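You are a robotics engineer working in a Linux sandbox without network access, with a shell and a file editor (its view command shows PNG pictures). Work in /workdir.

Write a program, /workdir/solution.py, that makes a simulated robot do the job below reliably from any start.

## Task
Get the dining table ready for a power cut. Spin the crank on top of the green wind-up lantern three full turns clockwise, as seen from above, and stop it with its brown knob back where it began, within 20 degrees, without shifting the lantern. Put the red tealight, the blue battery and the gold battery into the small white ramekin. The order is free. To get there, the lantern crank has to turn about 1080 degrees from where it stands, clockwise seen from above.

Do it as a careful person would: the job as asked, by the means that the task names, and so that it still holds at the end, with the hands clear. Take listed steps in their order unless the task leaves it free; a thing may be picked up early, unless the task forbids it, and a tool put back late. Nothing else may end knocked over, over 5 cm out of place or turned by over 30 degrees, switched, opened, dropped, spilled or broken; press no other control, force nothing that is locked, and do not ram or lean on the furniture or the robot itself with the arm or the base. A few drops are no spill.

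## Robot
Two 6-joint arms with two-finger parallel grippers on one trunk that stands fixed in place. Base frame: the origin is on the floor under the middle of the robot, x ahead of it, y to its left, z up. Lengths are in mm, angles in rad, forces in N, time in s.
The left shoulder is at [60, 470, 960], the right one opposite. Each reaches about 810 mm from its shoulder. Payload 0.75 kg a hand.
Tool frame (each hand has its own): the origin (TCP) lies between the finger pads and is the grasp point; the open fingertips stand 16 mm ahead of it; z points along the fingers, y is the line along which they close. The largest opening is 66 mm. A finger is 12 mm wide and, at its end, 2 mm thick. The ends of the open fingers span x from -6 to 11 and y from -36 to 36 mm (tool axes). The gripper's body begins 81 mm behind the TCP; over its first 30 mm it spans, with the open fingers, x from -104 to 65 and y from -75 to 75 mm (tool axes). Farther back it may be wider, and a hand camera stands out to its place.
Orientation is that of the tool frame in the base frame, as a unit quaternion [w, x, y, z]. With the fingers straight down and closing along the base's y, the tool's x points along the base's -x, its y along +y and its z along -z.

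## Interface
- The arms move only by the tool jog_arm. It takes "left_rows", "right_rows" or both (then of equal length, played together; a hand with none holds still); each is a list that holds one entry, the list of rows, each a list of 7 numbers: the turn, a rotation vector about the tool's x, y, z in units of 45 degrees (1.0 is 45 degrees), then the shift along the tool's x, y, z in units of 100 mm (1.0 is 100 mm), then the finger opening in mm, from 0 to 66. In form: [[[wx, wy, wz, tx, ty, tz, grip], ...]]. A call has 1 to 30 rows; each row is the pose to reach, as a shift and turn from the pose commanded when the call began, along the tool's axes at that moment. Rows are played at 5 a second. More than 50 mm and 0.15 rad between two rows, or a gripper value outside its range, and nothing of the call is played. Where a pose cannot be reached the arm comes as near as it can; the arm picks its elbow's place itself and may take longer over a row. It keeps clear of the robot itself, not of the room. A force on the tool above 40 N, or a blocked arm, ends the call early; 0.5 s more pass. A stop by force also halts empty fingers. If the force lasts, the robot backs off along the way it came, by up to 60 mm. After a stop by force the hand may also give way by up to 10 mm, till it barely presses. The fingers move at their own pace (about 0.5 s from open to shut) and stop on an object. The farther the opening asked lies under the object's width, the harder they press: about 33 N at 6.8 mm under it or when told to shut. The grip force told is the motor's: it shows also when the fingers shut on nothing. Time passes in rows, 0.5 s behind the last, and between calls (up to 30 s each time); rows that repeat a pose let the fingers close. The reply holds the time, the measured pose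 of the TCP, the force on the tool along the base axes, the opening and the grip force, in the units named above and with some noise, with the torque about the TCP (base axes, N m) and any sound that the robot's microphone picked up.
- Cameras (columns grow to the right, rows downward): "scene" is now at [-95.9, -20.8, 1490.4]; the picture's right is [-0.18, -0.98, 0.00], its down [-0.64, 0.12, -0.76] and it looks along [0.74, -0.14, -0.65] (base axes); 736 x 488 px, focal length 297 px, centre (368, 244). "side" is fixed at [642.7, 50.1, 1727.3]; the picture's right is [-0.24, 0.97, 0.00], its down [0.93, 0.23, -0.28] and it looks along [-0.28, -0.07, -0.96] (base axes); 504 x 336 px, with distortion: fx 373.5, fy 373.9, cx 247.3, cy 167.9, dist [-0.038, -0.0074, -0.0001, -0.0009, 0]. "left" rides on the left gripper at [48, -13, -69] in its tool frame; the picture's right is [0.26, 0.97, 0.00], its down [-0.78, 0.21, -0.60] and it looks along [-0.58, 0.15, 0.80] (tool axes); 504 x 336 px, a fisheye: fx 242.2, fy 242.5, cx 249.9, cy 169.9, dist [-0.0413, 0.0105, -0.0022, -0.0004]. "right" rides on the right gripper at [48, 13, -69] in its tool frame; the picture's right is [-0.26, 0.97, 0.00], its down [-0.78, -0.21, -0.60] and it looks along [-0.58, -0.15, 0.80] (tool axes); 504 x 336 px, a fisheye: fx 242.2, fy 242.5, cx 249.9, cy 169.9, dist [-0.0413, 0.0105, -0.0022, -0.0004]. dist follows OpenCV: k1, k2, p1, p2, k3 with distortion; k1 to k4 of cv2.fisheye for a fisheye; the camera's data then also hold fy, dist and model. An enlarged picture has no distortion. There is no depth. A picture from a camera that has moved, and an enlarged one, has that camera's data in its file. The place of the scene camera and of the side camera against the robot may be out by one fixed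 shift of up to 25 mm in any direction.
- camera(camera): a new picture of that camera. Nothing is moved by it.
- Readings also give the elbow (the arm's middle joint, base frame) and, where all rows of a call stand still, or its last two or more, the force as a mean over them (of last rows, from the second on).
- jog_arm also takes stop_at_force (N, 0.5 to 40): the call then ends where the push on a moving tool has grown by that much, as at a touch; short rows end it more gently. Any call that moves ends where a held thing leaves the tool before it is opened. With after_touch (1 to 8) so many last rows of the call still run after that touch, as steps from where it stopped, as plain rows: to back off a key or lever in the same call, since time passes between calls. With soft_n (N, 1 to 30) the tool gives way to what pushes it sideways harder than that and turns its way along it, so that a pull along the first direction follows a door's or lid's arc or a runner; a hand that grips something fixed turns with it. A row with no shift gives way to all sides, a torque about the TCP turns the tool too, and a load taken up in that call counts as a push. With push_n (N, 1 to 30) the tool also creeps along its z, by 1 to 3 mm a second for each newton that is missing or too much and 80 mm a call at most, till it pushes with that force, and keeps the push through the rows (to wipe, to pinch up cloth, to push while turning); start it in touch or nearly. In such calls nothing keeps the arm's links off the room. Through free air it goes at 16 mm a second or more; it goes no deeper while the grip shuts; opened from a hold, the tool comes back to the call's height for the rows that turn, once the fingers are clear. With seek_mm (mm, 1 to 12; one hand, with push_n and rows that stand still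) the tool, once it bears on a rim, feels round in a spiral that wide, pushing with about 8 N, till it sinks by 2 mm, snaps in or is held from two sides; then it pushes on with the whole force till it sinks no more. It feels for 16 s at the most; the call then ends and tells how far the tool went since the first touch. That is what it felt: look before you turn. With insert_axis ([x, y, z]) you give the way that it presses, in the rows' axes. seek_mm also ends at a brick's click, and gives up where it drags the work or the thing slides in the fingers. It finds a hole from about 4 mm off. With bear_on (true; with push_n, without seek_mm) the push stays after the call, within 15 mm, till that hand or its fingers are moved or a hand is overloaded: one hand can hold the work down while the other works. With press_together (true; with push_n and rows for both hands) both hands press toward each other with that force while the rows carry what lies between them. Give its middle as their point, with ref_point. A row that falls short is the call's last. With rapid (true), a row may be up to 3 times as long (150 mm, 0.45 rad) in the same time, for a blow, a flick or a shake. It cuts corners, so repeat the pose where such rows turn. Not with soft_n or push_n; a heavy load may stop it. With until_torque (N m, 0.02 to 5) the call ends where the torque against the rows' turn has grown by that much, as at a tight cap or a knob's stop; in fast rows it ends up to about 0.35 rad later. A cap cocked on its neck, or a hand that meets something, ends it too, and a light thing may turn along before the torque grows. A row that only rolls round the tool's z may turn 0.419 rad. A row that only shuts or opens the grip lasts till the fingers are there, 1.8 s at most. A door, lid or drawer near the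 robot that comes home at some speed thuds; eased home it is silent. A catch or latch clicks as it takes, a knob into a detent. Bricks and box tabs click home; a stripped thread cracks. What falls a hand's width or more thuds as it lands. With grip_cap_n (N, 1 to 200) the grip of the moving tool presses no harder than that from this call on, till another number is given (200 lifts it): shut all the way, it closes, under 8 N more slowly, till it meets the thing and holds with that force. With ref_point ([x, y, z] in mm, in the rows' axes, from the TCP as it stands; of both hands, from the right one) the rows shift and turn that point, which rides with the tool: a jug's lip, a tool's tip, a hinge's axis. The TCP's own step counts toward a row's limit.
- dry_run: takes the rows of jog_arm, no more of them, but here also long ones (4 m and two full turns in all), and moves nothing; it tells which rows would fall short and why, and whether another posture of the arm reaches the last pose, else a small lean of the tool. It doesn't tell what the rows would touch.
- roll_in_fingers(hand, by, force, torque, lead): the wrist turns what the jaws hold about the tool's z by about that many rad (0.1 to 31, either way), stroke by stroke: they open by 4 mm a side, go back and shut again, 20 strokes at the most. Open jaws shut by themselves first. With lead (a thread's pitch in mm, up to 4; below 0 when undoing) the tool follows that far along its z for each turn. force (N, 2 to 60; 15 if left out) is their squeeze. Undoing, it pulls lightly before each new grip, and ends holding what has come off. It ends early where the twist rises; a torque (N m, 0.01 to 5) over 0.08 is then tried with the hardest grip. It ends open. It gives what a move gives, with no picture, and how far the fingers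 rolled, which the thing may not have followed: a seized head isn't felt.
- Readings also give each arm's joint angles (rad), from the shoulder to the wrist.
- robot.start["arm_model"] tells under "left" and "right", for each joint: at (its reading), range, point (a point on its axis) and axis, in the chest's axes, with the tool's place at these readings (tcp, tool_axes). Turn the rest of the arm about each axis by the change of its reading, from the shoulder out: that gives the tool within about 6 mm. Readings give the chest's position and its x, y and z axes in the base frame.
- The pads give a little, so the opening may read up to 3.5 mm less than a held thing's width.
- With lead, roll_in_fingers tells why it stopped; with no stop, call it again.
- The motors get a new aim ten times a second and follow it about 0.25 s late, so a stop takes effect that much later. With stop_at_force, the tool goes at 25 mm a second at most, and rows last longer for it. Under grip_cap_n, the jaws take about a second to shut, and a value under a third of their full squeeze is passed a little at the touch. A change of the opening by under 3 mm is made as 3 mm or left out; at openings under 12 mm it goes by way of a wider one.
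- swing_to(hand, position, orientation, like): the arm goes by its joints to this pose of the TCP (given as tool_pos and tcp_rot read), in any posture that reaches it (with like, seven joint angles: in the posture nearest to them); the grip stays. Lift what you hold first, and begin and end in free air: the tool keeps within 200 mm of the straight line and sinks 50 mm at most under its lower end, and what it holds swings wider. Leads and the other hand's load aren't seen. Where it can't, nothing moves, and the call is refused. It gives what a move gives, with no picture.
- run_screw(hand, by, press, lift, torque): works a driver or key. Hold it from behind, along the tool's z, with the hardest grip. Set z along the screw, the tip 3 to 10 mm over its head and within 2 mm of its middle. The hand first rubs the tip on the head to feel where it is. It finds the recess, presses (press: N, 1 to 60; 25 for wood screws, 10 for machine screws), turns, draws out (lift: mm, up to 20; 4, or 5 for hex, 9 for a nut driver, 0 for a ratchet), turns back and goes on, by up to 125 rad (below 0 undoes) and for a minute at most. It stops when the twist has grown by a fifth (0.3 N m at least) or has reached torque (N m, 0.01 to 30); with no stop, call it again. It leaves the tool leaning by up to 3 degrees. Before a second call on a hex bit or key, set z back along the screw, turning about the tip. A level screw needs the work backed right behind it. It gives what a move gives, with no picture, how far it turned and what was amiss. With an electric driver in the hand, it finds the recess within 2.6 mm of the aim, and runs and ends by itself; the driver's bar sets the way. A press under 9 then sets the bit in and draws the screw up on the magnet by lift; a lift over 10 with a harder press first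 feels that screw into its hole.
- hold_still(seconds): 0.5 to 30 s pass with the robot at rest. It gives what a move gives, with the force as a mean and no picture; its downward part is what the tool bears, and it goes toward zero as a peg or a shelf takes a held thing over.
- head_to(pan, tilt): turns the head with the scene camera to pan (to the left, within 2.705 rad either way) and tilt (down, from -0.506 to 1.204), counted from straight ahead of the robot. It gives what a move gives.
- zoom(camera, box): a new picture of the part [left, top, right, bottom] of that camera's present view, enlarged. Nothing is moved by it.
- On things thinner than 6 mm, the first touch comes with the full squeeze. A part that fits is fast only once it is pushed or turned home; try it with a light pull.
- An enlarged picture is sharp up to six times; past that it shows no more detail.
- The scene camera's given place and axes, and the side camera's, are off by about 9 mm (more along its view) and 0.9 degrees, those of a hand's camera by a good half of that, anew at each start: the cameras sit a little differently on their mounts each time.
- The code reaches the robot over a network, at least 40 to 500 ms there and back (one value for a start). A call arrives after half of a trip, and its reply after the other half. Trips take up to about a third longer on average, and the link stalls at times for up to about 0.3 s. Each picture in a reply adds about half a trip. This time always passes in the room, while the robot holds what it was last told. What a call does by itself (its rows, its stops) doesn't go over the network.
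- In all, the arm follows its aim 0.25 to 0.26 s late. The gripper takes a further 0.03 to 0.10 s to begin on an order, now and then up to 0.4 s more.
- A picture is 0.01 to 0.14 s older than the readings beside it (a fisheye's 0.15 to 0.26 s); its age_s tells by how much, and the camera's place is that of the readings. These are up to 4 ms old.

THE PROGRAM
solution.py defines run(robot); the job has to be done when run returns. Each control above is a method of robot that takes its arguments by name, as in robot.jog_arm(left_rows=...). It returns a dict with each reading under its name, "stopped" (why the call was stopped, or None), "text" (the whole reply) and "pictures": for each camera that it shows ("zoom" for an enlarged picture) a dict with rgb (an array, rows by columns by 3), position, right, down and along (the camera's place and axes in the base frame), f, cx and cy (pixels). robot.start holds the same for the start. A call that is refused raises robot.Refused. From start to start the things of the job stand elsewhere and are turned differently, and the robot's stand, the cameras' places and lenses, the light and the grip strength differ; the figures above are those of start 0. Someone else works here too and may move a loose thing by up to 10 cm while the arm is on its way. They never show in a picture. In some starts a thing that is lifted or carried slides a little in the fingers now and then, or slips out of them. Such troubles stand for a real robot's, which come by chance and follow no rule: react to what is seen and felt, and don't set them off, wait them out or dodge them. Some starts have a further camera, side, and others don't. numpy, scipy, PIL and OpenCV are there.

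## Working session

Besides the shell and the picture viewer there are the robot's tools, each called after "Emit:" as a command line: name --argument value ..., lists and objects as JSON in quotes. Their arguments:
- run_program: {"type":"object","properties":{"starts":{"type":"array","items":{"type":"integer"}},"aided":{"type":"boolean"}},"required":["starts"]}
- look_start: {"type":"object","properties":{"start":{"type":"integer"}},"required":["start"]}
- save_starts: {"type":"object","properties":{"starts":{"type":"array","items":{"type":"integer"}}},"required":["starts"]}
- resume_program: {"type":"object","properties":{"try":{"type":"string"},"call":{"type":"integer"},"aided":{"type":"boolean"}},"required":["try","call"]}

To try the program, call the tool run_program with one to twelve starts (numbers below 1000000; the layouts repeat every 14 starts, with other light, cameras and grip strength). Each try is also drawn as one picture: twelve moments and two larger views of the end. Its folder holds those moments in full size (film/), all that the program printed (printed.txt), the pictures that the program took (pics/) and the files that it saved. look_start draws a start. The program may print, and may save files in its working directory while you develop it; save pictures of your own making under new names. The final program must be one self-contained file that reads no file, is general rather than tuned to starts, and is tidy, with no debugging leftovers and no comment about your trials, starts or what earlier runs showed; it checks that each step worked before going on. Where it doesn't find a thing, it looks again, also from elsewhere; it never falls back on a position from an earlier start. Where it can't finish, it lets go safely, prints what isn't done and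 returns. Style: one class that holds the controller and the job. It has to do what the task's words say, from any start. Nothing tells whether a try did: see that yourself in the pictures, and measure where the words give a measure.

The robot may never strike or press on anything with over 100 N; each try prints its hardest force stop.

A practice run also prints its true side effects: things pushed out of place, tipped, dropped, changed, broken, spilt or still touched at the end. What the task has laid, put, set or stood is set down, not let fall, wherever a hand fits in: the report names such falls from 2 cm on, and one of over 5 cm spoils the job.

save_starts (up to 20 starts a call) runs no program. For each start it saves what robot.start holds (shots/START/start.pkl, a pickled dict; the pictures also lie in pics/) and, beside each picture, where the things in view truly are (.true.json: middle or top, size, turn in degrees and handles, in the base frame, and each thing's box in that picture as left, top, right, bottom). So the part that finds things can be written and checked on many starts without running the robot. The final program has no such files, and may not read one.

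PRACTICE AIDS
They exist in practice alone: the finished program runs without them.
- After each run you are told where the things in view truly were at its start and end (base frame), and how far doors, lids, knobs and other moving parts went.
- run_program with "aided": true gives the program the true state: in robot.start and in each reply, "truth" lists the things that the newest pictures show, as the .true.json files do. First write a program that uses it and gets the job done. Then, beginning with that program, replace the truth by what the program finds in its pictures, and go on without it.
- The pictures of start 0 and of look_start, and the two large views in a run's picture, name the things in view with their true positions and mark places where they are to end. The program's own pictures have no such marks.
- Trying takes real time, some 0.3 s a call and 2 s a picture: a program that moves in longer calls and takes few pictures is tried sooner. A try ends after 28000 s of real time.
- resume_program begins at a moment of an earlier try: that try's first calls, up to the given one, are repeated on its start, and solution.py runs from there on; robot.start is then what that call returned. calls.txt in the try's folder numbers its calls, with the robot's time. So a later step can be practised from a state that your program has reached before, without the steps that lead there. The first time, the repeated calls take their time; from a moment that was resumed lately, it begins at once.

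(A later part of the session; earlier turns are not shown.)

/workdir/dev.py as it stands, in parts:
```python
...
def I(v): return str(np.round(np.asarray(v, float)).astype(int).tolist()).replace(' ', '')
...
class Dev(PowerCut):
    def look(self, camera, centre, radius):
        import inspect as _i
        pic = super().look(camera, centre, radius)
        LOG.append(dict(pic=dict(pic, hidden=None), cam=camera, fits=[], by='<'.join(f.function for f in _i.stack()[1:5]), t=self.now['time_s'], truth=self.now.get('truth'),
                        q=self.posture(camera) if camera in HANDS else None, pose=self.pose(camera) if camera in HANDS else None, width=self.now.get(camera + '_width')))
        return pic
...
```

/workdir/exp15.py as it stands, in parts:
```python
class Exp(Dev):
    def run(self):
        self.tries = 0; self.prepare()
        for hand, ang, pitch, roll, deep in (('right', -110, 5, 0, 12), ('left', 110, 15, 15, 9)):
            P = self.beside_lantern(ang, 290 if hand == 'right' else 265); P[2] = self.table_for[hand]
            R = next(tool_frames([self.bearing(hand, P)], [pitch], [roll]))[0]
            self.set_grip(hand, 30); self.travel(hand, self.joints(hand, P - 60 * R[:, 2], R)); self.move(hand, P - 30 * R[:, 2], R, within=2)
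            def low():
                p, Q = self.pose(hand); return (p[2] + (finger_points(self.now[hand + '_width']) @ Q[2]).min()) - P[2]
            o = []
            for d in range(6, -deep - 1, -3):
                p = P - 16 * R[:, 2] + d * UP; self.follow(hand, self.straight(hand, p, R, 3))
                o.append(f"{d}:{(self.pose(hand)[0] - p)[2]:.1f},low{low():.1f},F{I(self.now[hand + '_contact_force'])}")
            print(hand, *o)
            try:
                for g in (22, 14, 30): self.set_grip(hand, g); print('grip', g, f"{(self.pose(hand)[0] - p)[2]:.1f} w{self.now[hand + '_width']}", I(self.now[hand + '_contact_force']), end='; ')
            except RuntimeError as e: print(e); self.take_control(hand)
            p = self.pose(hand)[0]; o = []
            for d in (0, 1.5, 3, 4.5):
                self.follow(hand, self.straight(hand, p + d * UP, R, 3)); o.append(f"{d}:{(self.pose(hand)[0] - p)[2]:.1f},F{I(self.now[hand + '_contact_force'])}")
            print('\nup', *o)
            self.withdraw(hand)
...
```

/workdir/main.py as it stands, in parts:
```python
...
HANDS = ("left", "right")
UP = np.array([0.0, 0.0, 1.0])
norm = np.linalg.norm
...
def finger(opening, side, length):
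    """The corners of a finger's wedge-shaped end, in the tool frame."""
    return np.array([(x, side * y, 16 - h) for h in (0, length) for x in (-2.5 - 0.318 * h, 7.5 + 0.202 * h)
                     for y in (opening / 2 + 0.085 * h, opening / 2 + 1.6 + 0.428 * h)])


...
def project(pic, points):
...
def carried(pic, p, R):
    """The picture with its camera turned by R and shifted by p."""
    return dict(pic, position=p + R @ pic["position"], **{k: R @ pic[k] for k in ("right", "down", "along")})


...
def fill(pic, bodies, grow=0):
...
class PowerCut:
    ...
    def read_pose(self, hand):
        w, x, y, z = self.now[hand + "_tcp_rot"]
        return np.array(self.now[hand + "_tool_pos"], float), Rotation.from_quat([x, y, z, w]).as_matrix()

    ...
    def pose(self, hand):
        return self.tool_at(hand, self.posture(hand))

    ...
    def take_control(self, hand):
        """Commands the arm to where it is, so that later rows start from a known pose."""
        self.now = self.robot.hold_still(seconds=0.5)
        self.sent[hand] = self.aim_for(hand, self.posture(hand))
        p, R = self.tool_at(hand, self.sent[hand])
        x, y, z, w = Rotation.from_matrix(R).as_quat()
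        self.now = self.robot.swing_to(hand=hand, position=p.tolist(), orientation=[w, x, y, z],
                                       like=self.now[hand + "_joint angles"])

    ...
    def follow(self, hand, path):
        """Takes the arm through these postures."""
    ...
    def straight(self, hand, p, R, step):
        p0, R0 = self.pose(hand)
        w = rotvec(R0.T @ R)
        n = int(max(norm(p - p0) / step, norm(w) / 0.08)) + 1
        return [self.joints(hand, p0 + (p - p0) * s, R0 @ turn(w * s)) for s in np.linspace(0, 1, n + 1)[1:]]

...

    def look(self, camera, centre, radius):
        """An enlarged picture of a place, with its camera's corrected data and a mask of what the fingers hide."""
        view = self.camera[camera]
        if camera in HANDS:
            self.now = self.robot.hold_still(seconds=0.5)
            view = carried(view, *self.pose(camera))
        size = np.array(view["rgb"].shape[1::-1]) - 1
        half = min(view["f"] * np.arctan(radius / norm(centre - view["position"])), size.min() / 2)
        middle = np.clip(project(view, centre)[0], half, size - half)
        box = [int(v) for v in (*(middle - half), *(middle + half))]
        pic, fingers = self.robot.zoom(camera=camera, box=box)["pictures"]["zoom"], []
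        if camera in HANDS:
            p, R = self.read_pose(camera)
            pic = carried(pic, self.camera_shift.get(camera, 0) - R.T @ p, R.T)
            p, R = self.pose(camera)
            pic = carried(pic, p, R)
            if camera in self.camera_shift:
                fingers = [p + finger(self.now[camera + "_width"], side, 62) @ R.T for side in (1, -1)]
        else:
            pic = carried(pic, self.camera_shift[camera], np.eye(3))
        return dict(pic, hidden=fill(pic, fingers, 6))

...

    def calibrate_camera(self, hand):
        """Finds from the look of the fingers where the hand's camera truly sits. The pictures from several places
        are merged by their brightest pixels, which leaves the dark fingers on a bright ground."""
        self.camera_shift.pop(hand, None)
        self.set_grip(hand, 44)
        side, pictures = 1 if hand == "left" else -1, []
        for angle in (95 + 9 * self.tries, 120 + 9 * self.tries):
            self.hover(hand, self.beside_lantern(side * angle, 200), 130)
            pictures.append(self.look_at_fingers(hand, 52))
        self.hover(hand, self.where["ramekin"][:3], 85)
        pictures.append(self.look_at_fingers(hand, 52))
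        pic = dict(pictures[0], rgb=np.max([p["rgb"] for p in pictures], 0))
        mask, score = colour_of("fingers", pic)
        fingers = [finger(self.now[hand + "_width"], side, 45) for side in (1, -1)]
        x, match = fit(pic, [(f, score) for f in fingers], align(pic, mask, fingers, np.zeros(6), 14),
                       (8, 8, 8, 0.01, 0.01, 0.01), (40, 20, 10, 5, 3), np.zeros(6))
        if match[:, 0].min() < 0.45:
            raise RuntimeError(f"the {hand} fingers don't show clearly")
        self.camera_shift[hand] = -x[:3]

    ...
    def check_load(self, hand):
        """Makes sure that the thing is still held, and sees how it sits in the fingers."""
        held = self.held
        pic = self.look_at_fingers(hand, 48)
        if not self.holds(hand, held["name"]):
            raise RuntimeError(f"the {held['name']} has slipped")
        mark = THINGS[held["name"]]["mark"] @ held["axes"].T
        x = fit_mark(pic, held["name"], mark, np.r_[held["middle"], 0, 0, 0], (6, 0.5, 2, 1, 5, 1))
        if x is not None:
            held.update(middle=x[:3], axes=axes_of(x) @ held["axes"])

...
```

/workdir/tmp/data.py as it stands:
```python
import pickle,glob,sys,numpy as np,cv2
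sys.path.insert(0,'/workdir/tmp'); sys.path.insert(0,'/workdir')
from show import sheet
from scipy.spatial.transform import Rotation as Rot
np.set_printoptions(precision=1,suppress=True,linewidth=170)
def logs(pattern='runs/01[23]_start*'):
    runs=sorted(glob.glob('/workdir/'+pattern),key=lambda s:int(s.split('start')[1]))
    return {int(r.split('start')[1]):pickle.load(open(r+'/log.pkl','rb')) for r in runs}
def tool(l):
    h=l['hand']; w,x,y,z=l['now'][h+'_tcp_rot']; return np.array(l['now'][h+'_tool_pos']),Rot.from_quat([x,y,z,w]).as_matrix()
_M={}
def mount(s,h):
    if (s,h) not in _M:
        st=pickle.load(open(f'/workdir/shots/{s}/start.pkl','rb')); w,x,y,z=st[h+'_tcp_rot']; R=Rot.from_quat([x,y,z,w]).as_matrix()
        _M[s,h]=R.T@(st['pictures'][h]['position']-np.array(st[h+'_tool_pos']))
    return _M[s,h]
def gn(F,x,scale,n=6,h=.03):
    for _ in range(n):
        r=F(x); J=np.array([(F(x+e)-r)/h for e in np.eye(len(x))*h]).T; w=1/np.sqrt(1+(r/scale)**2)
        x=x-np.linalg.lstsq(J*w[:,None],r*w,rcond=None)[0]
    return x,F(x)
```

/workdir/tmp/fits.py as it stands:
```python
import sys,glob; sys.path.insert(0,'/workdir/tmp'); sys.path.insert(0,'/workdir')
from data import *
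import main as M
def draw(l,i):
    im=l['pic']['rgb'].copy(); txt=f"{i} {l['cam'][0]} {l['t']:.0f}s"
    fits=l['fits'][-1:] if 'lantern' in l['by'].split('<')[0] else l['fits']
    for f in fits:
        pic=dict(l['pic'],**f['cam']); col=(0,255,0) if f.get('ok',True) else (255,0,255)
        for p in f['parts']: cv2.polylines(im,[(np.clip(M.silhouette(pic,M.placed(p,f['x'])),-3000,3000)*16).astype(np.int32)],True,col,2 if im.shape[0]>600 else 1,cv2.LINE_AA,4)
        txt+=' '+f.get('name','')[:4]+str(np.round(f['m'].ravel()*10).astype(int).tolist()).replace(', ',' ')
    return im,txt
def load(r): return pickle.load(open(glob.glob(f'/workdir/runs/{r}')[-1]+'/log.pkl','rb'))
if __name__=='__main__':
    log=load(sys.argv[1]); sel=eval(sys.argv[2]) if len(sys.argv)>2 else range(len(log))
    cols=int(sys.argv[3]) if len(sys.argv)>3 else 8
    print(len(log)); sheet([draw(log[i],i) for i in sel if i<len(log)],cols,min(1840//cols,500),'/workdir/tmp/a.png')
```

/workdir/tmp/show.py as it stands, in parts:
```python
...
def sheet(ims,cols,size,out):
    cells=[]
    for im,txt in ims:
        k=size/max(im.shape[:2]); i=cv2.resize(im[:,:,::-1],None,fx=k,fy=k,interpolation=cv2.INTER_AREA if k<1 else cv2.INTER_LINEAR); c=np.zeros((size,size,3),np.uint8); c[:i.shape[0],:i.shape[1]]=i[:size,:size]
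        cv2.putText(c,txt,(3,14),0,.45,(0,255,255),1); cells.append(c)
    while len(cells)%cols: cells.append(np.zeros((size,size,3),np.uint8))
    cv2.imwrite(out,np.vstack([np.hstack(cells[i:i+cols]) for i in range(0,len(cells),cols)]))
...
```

Emit:
run_program --starts '[9,12]'

```text
start 9: the program crashed; ended at 111 s after 72 calls; force stops 1, the hardest at 40 N; side effects: none; picture: runs/027_start9/film.png
truly, at the start (base frame, mm): lantern crank middle [586.0, 35.0, 944.0], turned to 0.0 degrees (shut 0.0, open 360.0); tealight middle [595.0, 235.0, 767.0], turned 70.0 degrees; ramekin top [438.0, 57.0, 764.0], turned -135.0 degrees; rechargeable battery middle [514.0, -66.0, 767.0], turned 175.0 degrees; rechargeable battery middle [487.0, 168.0, 767.0], turned -156.0 degrees; ramekin middle [438.0, 57.0, 783.0], turned -135.0 degrees; wind-up lantern middle [608.0, 57.0, 835.0], turned -135.0 degrees
truly, at the end (base frame, mm): lantern crank middle [586.0, 35.0, 944.0], turned to 0.0 degrees (shut 0.0, open 360.0); tealight middle [595.0, 235.0, 767.0], turned 70.0 degrees; ramekin top [438.0, 57.0, 764.0], turned -135.0 degrees; rechargeable battery middle [514.0, -66.0, 767.0], turned 175.0 degrees; rechargeable battery middle [487.0, 168.0, 767.0], turned -156.0 degrees; ramekin middle [438.0, 57.0, 783.0], turned -135.0 degrees; wind-up lantern middle [608.0, 57.0, 835.0], turned -135.0 degrees; tealight middle [700.0, -64.0, 767.0], turned -135.0 degrees
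truly, parts that move: lantern crank turns from 0 (shut) to 360 (open) degrees: 0 at the start, 0 to 0 on the way, 0 at the end
shift [8,-19,-12] table [756,753,759] mnt [-9,3,6] [-1,-4,3]
right 6:0.5,low5.8,F[-14,-8,4] 3:-0.8,low1.5,F[-2,-1,4] 0:-0.8,low-1.5,F[3,2,5] -3:-1.0,low-4.6,F[2,2,5] -6:-1.0,low-7.6,F[3,2,6] -9:0.3,low-9.4,F[-14,-8,5] -12:-1.5,low-14.1,F[-3,-2,4]
grip 22 -1.4 w21.4 [3,2,4]; grip 14 -1.4 w13.5 [0,0,3]; grip 30 -1.9 w29.5 [4,2,4]; 
up 0:-2.2,F[4,2,4] 1.5:2.5,F[-2,-1,-10] 3:3.0,F[15,10,-8] 4.5:5.3,F[-2,-2,-9]
Traceback (most recent call last):
  File "solution.py", line 1157, in run
    try: Exp(robot).run()
         ~~~~~~~~~~~~~~^^
  File "solution.py", line 1145, in run
    p = P - 16 * R[:, 2] + d * UP; self.follow(hand, self.straight(hand, p, R, 3))
                                   ~~~~~~~~~~~^^^^^^^^^^^^^^^^^^^^^^^^^^^^^^^^^^^^
  File "solution.py", line 484, in follow
    self.jog(hand, aims[:n])
    ~~~~~~~~^^^^^^^^^^^^^^^^
  File "solution.py", line 461, in jog
    raise RuntimeError(f"the {hand} arm stopped: {self.now['stopped'] or 'out of reach'}")
RuntimeError: the left arm stopped: stopped in row 6 (left hand): the force on the tool passed its limit at 40 N (the readings are from after the stop); the commanded pose is now the measured one

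start 12: the program crashed; ended at 28 s after 24 calls; force stops 0; side effects: none; picture: runs/027_start12/film.png
truly, at the start (base frame, mm): lantern crank middle [586.0, -107.0, 944.0], turned to 0.0 degrees (shut 0.0, open 360.0); tealight middle [549.0, 120.0, 767.0], turned 123.0 degrees; ramekin top [438.0, -85.0, 764.0], turned -135.0 degrees; rechargeable battery middle [619.0, -195.0, 767.0], turned 44.0 degrees; rechargeable battery middle [515.0, -11.0, 767.0], turned -44.0 degrees; ramekin middle [438.0, -85.0, 783.0], turned -135.0 degrees; wind-up lantern middle [608.0, -85.0, 835.0], turned -135.0 degrees
truly, at the end (base frame, mm): lantern crank middle [586.0, -107.0, 944.0], turned to 0.0 degrees (shut 0.0, open 360.0); tealight middle [549.0, 120.0, 767.0], turned 123.0 degrees; ramekin top [438.0, -85.0, 764.0], turned -135.0 degrees; rechargeable battery middle [619.0, -195.0, 767.0], turned 44.0 degrees; rechargeable battery middle [515.0, -11.0, 767.0], turned -44.0 degrees; ramekin middle [438.0, -85.0, 783.0], turned -135.0 degrees; wind-up lantern middle [608.0, -85.0, 835.0], turned -135.0 degrees; tealight middle [700.0, -205.0, 767.0], turned -135.0 degrees
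truly, parts that move: lantern crank turns from 0 (shut) to 360 (open) degrees: 0 at the start, 0 to 0 on the way, 0 at the end
Traceback (most recent call last):
  File "solution.py", line 1157, in run
    try: Exp(robot).run()
         ~~~~~~~~~~~~~~^^
  File "solution.py", line 1136, in run
    self.tries = 0; self.prepare()
                    ~~~~~~~~~~~~^^
  File "solution.py", line 1118, in prepare
    super().prepare(); print('shift', I(self.camera_shift['scene']), 'table', I([self.table, *self.table_for.values()]), 'mnt', I(self.camera_shift['left']), I(self.camera_shift['right']))
    ~~~~~~~~~~~~~~~^^
  File "solution.py", line 1021, in prepare
    self.calibrate_camera(hand)
    ~~~~~~~~~~~~~~~~~~~~~^^^^^^
  File "solution.py", line 599, in calibrate_camera
    raise RuntimeError(f"the {hand} fingers don't show clearly")
RuntimeError: the left fingers don't show clearly
```

```bash
cd /workdir && tail -12 runs/027_start9/calls.txt; ls runs/027_start9/film; cd tmp; python3 - <<'E'
from fits import *
ims=[]
for r in ('027_start9','027_start12'):
    log=load(r)
    ims+=[draw(l,i) for i,l in enumerate(log) if 'calibrate_camera' in l['by']]
fs=sorted(glob.glob('/workdir/runs/027_start9/film/*'))
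ims+=[(cv2.imread(f)[:,:,::-1],f[-12:]) for f in fs[-3:]]
sheet(ims,4,450,'/workdir/tmp/a.png')
E
```

```text
61 88.2 s jog_arm
62 89.3 s jog_arm
63 91.7 s jog_arm
64 95.8 s jog_arm
65 97.2 s jog_arm
66 101.0 s jog_arm
67 102.6 s jog_arm
68 104.2 s jog_arm
69 105.7 s jog_arm
70 107.3 s jog_arm
71 109.1 s jog_arm
72 111.1 s jog_arm
00_0s.png
01_12s.png
02_13s.png
03_24s.png
04_40s.png
05_46s.png
06_63s.png
07_71s.png
08_82s.png
09_96s.png
10_101s.png
11_111s.png
```

View /workdir/tmp/a.png

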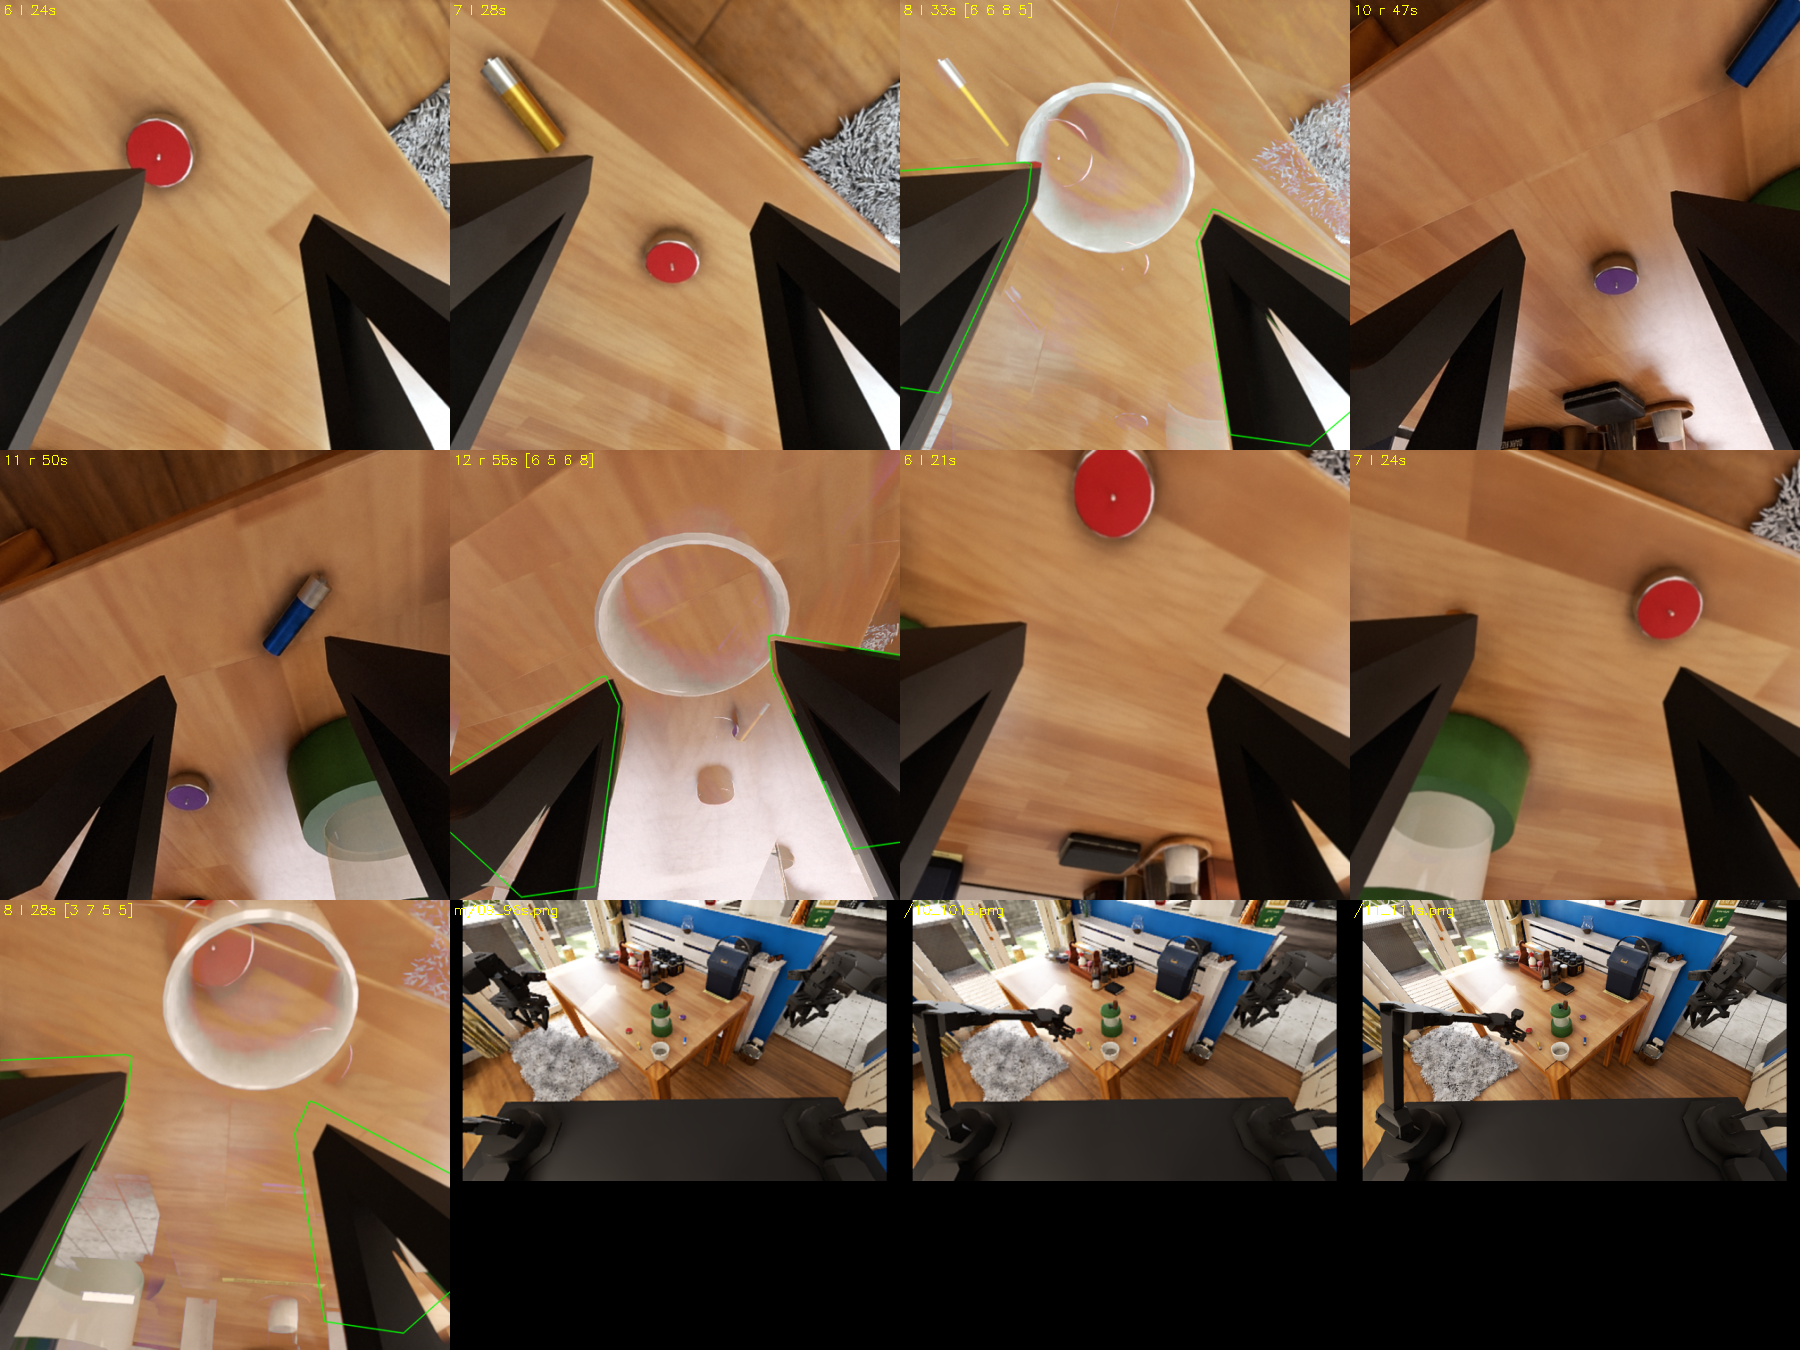

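```bash
cd /workdir && python3 - <<'E'
s=open('main.py').read()
old=s[s.index("    def look(self, camera, centre, radius):"):s.index("    def calibrate_camera(")]
new='''    def zoom(self, camera, centre, radius):
        """An enlarged picture of a place, with its camera's corrected data and a mask of what the fingers hide.
        For a hand's camera, the place and the data are in the tool frame."""
        view = self.camera[camera]
        size = np.array(view["rgb"].shape[1::-1]) - 1
        half = min(view["f"] * np.arctan(radius / norm(centre - view["position"])), size.min() / 2)
        middle = np.clip(project(view, centre)[0], half, size - half)
        box = [int(v) for v in (*(middle - half), *(middle + half))]
        pic, fingers = self.robot.zoom(camera=camera, box=box)["pictures"]["zoom"], []
        if camera in HANDS:
            p, R = self.read_pose(camera)
            pic = carried(pic, -R.T @ p, R.T)
            if camera in self.camera_shift:
                fingers = [finger(self.now[camera + "_width"], side, 62) for side in (1, -1)]
        pic = carried(pic, self.camera_shift.get(camera, 0), np.eye(3))
        return dict(pic, hidden=fill(pic, fingers, 6))

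    def settle(self):
        self.now = self.robot.hold_still(seconds=0.5)

    def look(self, camera, centre, radius):
        """An enlarged picture of a place in the base frame."""
        if camera not in HANDS:
            return self.zoom(camera, centre, radius)
        self.settle()
        p, R = self.pose(camera)
        return carried(self.zoom(camera, R.T @ (centre - p), radius), p, R)

    def look_at_fingers(self, hand):
        self.settle()
        return self.zoom(hand, 12 * UP, 52)

'''
s=s.replace(old,new).replace("self.look_at_fingers(hand, 52)","self.look_at_fingers(hand)").replace("self.look_at_fingers(hand, 48)","self.look_at_fingers(hand)")
s=s.replace('''        self.now = self.robot.hold_still(seconds=0.5)
        self.sent[hand]''','''        self.settle()
        self.sent[hand]''')
open('main.py','w').write(s)
d=open('dev.py').read()
d=d.replace("    def look(self, camera, centre, radius):","    def zoom(self, camera, centre, radius):").replace("pic = super().look(camera, centre, radius)","pic = super().zoom(camera, centre, radius)").replace("for f in _i.stack()[1:5])","for f in _i.stack()[1:7] if f.function != 'look')")
open('dev.py','w').write(d)
e=open('exp15.py').read()
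e=e.replace("(('right', -110, 5, 0, 12), ('left', 110, 15, 15, 9))","(('right', -75, 15, 0, 9), ('left', 75, 25, 12, 9))").replace("290 if hand == 'right' else 265","200")
e=e.replace("o.append(f\"{d}:{(self.pose(hand)[0] - p)[2]:.1f},low{low():.1f},F{I(self.now[hand + '_contact_force'])}\")","print(f\"{d}:{(self.pose(hand)[0] - p)[2]:.1f},low{low():.1f},F{I(self.now[hand + '_contact_force'])}\",end=' ')")
e=e.replace("self.follow(hand, self.straight(hand, p, R, 3))\n","\n                try: self.follow(hand, self.straight(hand, p, R, 3))\n                except RuntimeError as e: print(e, self.now['text'][-600:]); self.take_control(hand); break\n").replace("range(6, -deep - 1, -3)","range(6, -deep - 1, -2)")
open('exp15.py','w').write(e)
E
cat main.py dev.py exp15.py > solution.py; python3 -m py_compile solution.py
```

```text
(no output)
```

Emit:
run_program --starts '[12,26]' --aided true

```text
start 12: the program crashed; ended at 55 s after 45 calls; force stops 0; side effects: none; picture: runs/028_start12/film.png
truly, at the start (base frame, mm): lantern crank middle [586.0, -107.0, 944.0], turned to 0.0 degrees (shut 0.0, open 360.0); tealight middle [549.0, 120.0, 767.0], turned 123.0 degrees; ramekin top [438.0, -85.0, 764.0], turned -135.0 degrees; rechargeable battery middle [619.0, -195.0, 767.0], turned 44.0 degrees; rechargeable battery middle [515.0, -11.0, 767.0], turned -44.0 degrees; ramekin middle [438.0, -85.0, 783.0], turned -135.0 degrees; wind-up lantern middle [608.0, -85.0, 835.0], turned -135.0 degrees
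truly, at the end (base frame, mm): lantern crank middle [586.0, -107.0, 944.0], turned to 0.0 degrees (shut 0.0, open 360.0); tealight middle [549.0, 120.0, 767.0], turned 123.0 degrees; ramekin top [438.0, -85.0, 764.0], turned -135.0 degrees; rechargeable battery middle [619.0, -195.0, 767.0], turned 44.0 degrees; rechargeable battery middle [515.0, -11.0, 767.0], turned -44.0 degrees; ramekin middle [438.0, -85.0, 783.0], turned -135.0 degrees; wind-up lantern middle [608.0, -85.0, 835.0], turned -135.0 degrees; tealight middle [700.0, -205.0, 767.0], turned -135.0 degrees
truly, parts that move: lantern crank turns from 0 (shut) to 360 (open) degrees: 0 at the start, 0 to 0 on the way, 0 at the end
Traceback (most recent call last):
  File "solution.py", line 1162, in run
    try: Exp(robot).run()
         ~~~~~~~~~~~~~~^^
  File "solution.py", line 1139, in run
    self.tries = 0; self.prepare()
                    ~~~~~~~~~~~~^^
  File "solution.py", line 1121, in prepare
    super().prepare(); print('shift', I(self.camera_shift['scene']), 'table', I([self.table, *self.table_for.values()]), 'mnt', I(self.camera_shift['left']), I(self.camera_shift['right']))
    ~~~~~~~~~~~~~~~^^
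  File "solution.py", line 1025, in prepare
    by_hand.append(self.see_ramekin(hand, 45)[:3])
                   ~~~~~~~~~~~~~~~~^^^^^^^^^^
  File "solution.py", line 654, in see_ramekin
    seen, _ = self.see_near(hand, "ramekin", self.where["ramekin"], slack)
              ~~~~~~~~~~~~~^^^^^^^^^^^^^^^^^^^^^^^^^^^^^^^^^^^^^^^^^^^^^^^
  File "solution.py", line 647, in see_near
    raise RuntimeError(f"the {hand} hand doesn't see the {name}")
RuntimeError: the right hand doesn't see the ramekin

start 26: the program ran to its end; ended at 153 s after 87 calls; force stops 0; side effects: none; picture: runs/028_start26/film.png
truly, at the start (base frame, mm): lantern crank middle [586.0, -107.0, 944.0], turned to 0.0 degrees (shut 0.0, open 360.0); tealight middle [549.0, 120.0, 767.0], turned 123.0 degrees; ramekin top [438.0, -85.0, 764.0], turned -135.0 degrees; rechargeable battery middle [619.0, -195.0, 767.0], turned 44.0 degrees; rechargeable battery middle [515.0, -11.0, 767.0], turned -44.0 degrees; ramekin middle [438.0, -85.0, 783.0], turned -135.0 degrees; wind-up lantern middle [608.0, -85.0, 835.0], turned -135.0 degrees
truly, at the end (base frame, mm): lantern crank middle [586.0, -107.0, 944.0], turned to 0.0 degrees (shut 0.0, open 360.0); tealight middle [549.0, 120.0, 767.0], turned 123.0 degrees; ramekin top [438.0, -85.0, 764.0], turned -135.0 degrees; rechargeable battery middle [619.0, -195.0, 767.0], turned 44.0 degrees; rechargeable battery middle [515.0, -11.0, 767.0], turned -44.0 degrees
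truly, parts that move: lantern crank turns from 0 (shut) to 360 (open) degrees: 0 at the start, 0 to 0 on the way, 0 at the end; wallet flap turns from 0 (shut) to 175 (open) degrees: -0 at the start, -0 to -0 on the way, -0 at the end; lunch bag flap turns from 0 (shut) to 140 (open) degrees: -0 at the start, -0 to -0 on the way, -0 at the end; lunch bag strap turns from 0 (shut) to 90 (open) degrees: -8 at the start, -8 to -8 on the way, -8 at the end; salt mill top turns from 0 (shut) to 360 (open) degrees: 0 at the start, 0 to 0 on the way, 0 at the end; pepper mill top turns from 0 (shut) to 360 (open) degrees: 0 at the start, 0 to 0 on the way, 0 at the end
shift [-24,8,-30] table [751,744,759] mnt [5,1,6] [-1,-1,-3]
6:0.8,low4.8,F[-10,-4,5] 4:0.4,low2.4,F[-25,-9,2] 2:-0.8,low-0.8,F[16,6,8] 0:1.2,low-0.8,F[-5,-2,4] -2:3.3,low-0.7,F[-18,-7,6] -4:4.7,low-1.2,F[-13,-4,6] -6:8.0,low0.0,F[-19,-6,5] -8:9.0,low-1.0,F[16,6,14] right
grip 22 9.4 w23.8 [1,-1,13]; grip 14 8.7 w15.2 [4,0,13]; grip 30 8.7 w28.6 [3,0,12]; 
up 0:0.5,F[-22,-8,4] 1.5:0.4,F[-23,-11,3] 3:8.0,F[26,10,-6] 4.5:8.1,F[-6,-3,4]
6:-4.5,low-5.2,F[-28,18,5] 4:5.6,low3.0,F[-6,4,-6] 2:-0.1,low-4.7,F[30,-21,-7] 0:0.0,low-6.6,F[-27,18,6] -2:1.7,low-6.9,F[-27,19,7] -4:2.9,low-7.7,F[17,-12,10] -6:4.6,low-8.0,F[8,-8,11] -8:7.0,low-7.5,F[-6,3,9] left
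grip 22 5.8 w21.4 [6,-6,7]; grip 14 5.1 w14.6 [-16,11,8]; grip 30 6.1 w30.1 [2,0,0]; 
up 0:0.4,F[-26,17,5] 1.5:1.5,F[-28,18,8] 3:2.8,F[31,-22,-8] 4.5:8.6,F[12,-8,-8]
```

```bash
cd /workdir/tmp && cat > t5.py <<'E'
from fits import *
import os
from multiprocessing import Pool
def cases():
    out=[]
    for r in sorted(glob.glob('/workdir/runs/02[5-8]_start*')):
        log=pickle.load(open(r+'/log.pkl','rb'))
        good=[(l['cam'],f['x']) for l in log for f in l['fits'] if f.get('name')=='ramekin' and f['ok'] and f['m'][0,0]>.7]
        n=0
        for i,l in enumerate(log):
            if l['cam']!='scene' and 'see_ramekin' in l['by']+'<' and l['fits'] and l['pic']['f']>330:
                g=[x for c,x in good if c==l['cam']] or [x for c,x in good]; f=l['fits'][0]
                pic=dict(l['pic'],**f['cam']); pic['hidden']=np.unpackbits(f['hidden'])[:pic['rgb'][...,0].size].reshape(pic['rgb'].shape[:2])>0
                out.append((r.split('/')[-1][1:].replace('_start',':')+f':{i}',pic,np.median(g,0)*(1,1,1,0,0,0)))
    return out
if __name__=='__main__':
    C=cases(); pickle.dump(C,open('ramcases.pkl','wb')); print(len(C),os.cpu_count())
    bad=[(c[1]['rgb'],c[0]) for c in C if c[0].startswith(('28:12','26:10'))]
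    sheet(bad[:16],8,228,'a.png')
E
python3 t5.py
```

```text
46 2
```

View /workdir/tmp/a.png

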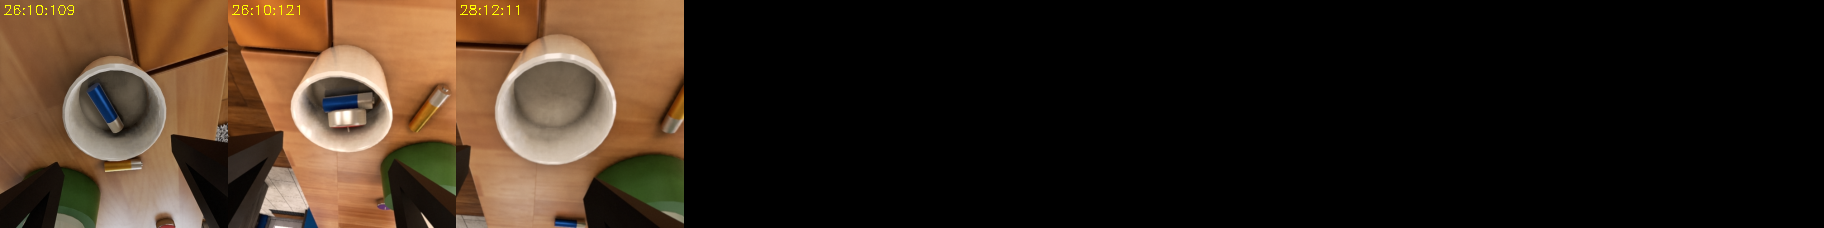

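```bash
cd /workdir/tmp && python3 - <<'E'
s=open('t5.py').read()
s=s.replace(" and l['pic']['f']>330:"," and not ('see_ramekin' in log[i-1]['by'] and log[i-1]['cam']==l['cam'] and 'again' not in l['by']):")
s=s.replace("bad=[(c[1]['rgb'],c[0]) for c in C if c[0].startswith(('28:12','26:10'))]\n    sheet(bad[:16],8,228,'a.png')","log=load('028_start12'); l2=load('026_start10'); sheet([draw(log[i],i) for i in (8,9,10,11,14,15,16) if i<len(log)]+[draw(log[-1],-1),draw(l2[26],26),draw(l2[119],119)],5,360,'a.png')")
open('t5.py','w').write(s)
E
python3 t5.py
```

```text
114 2
```

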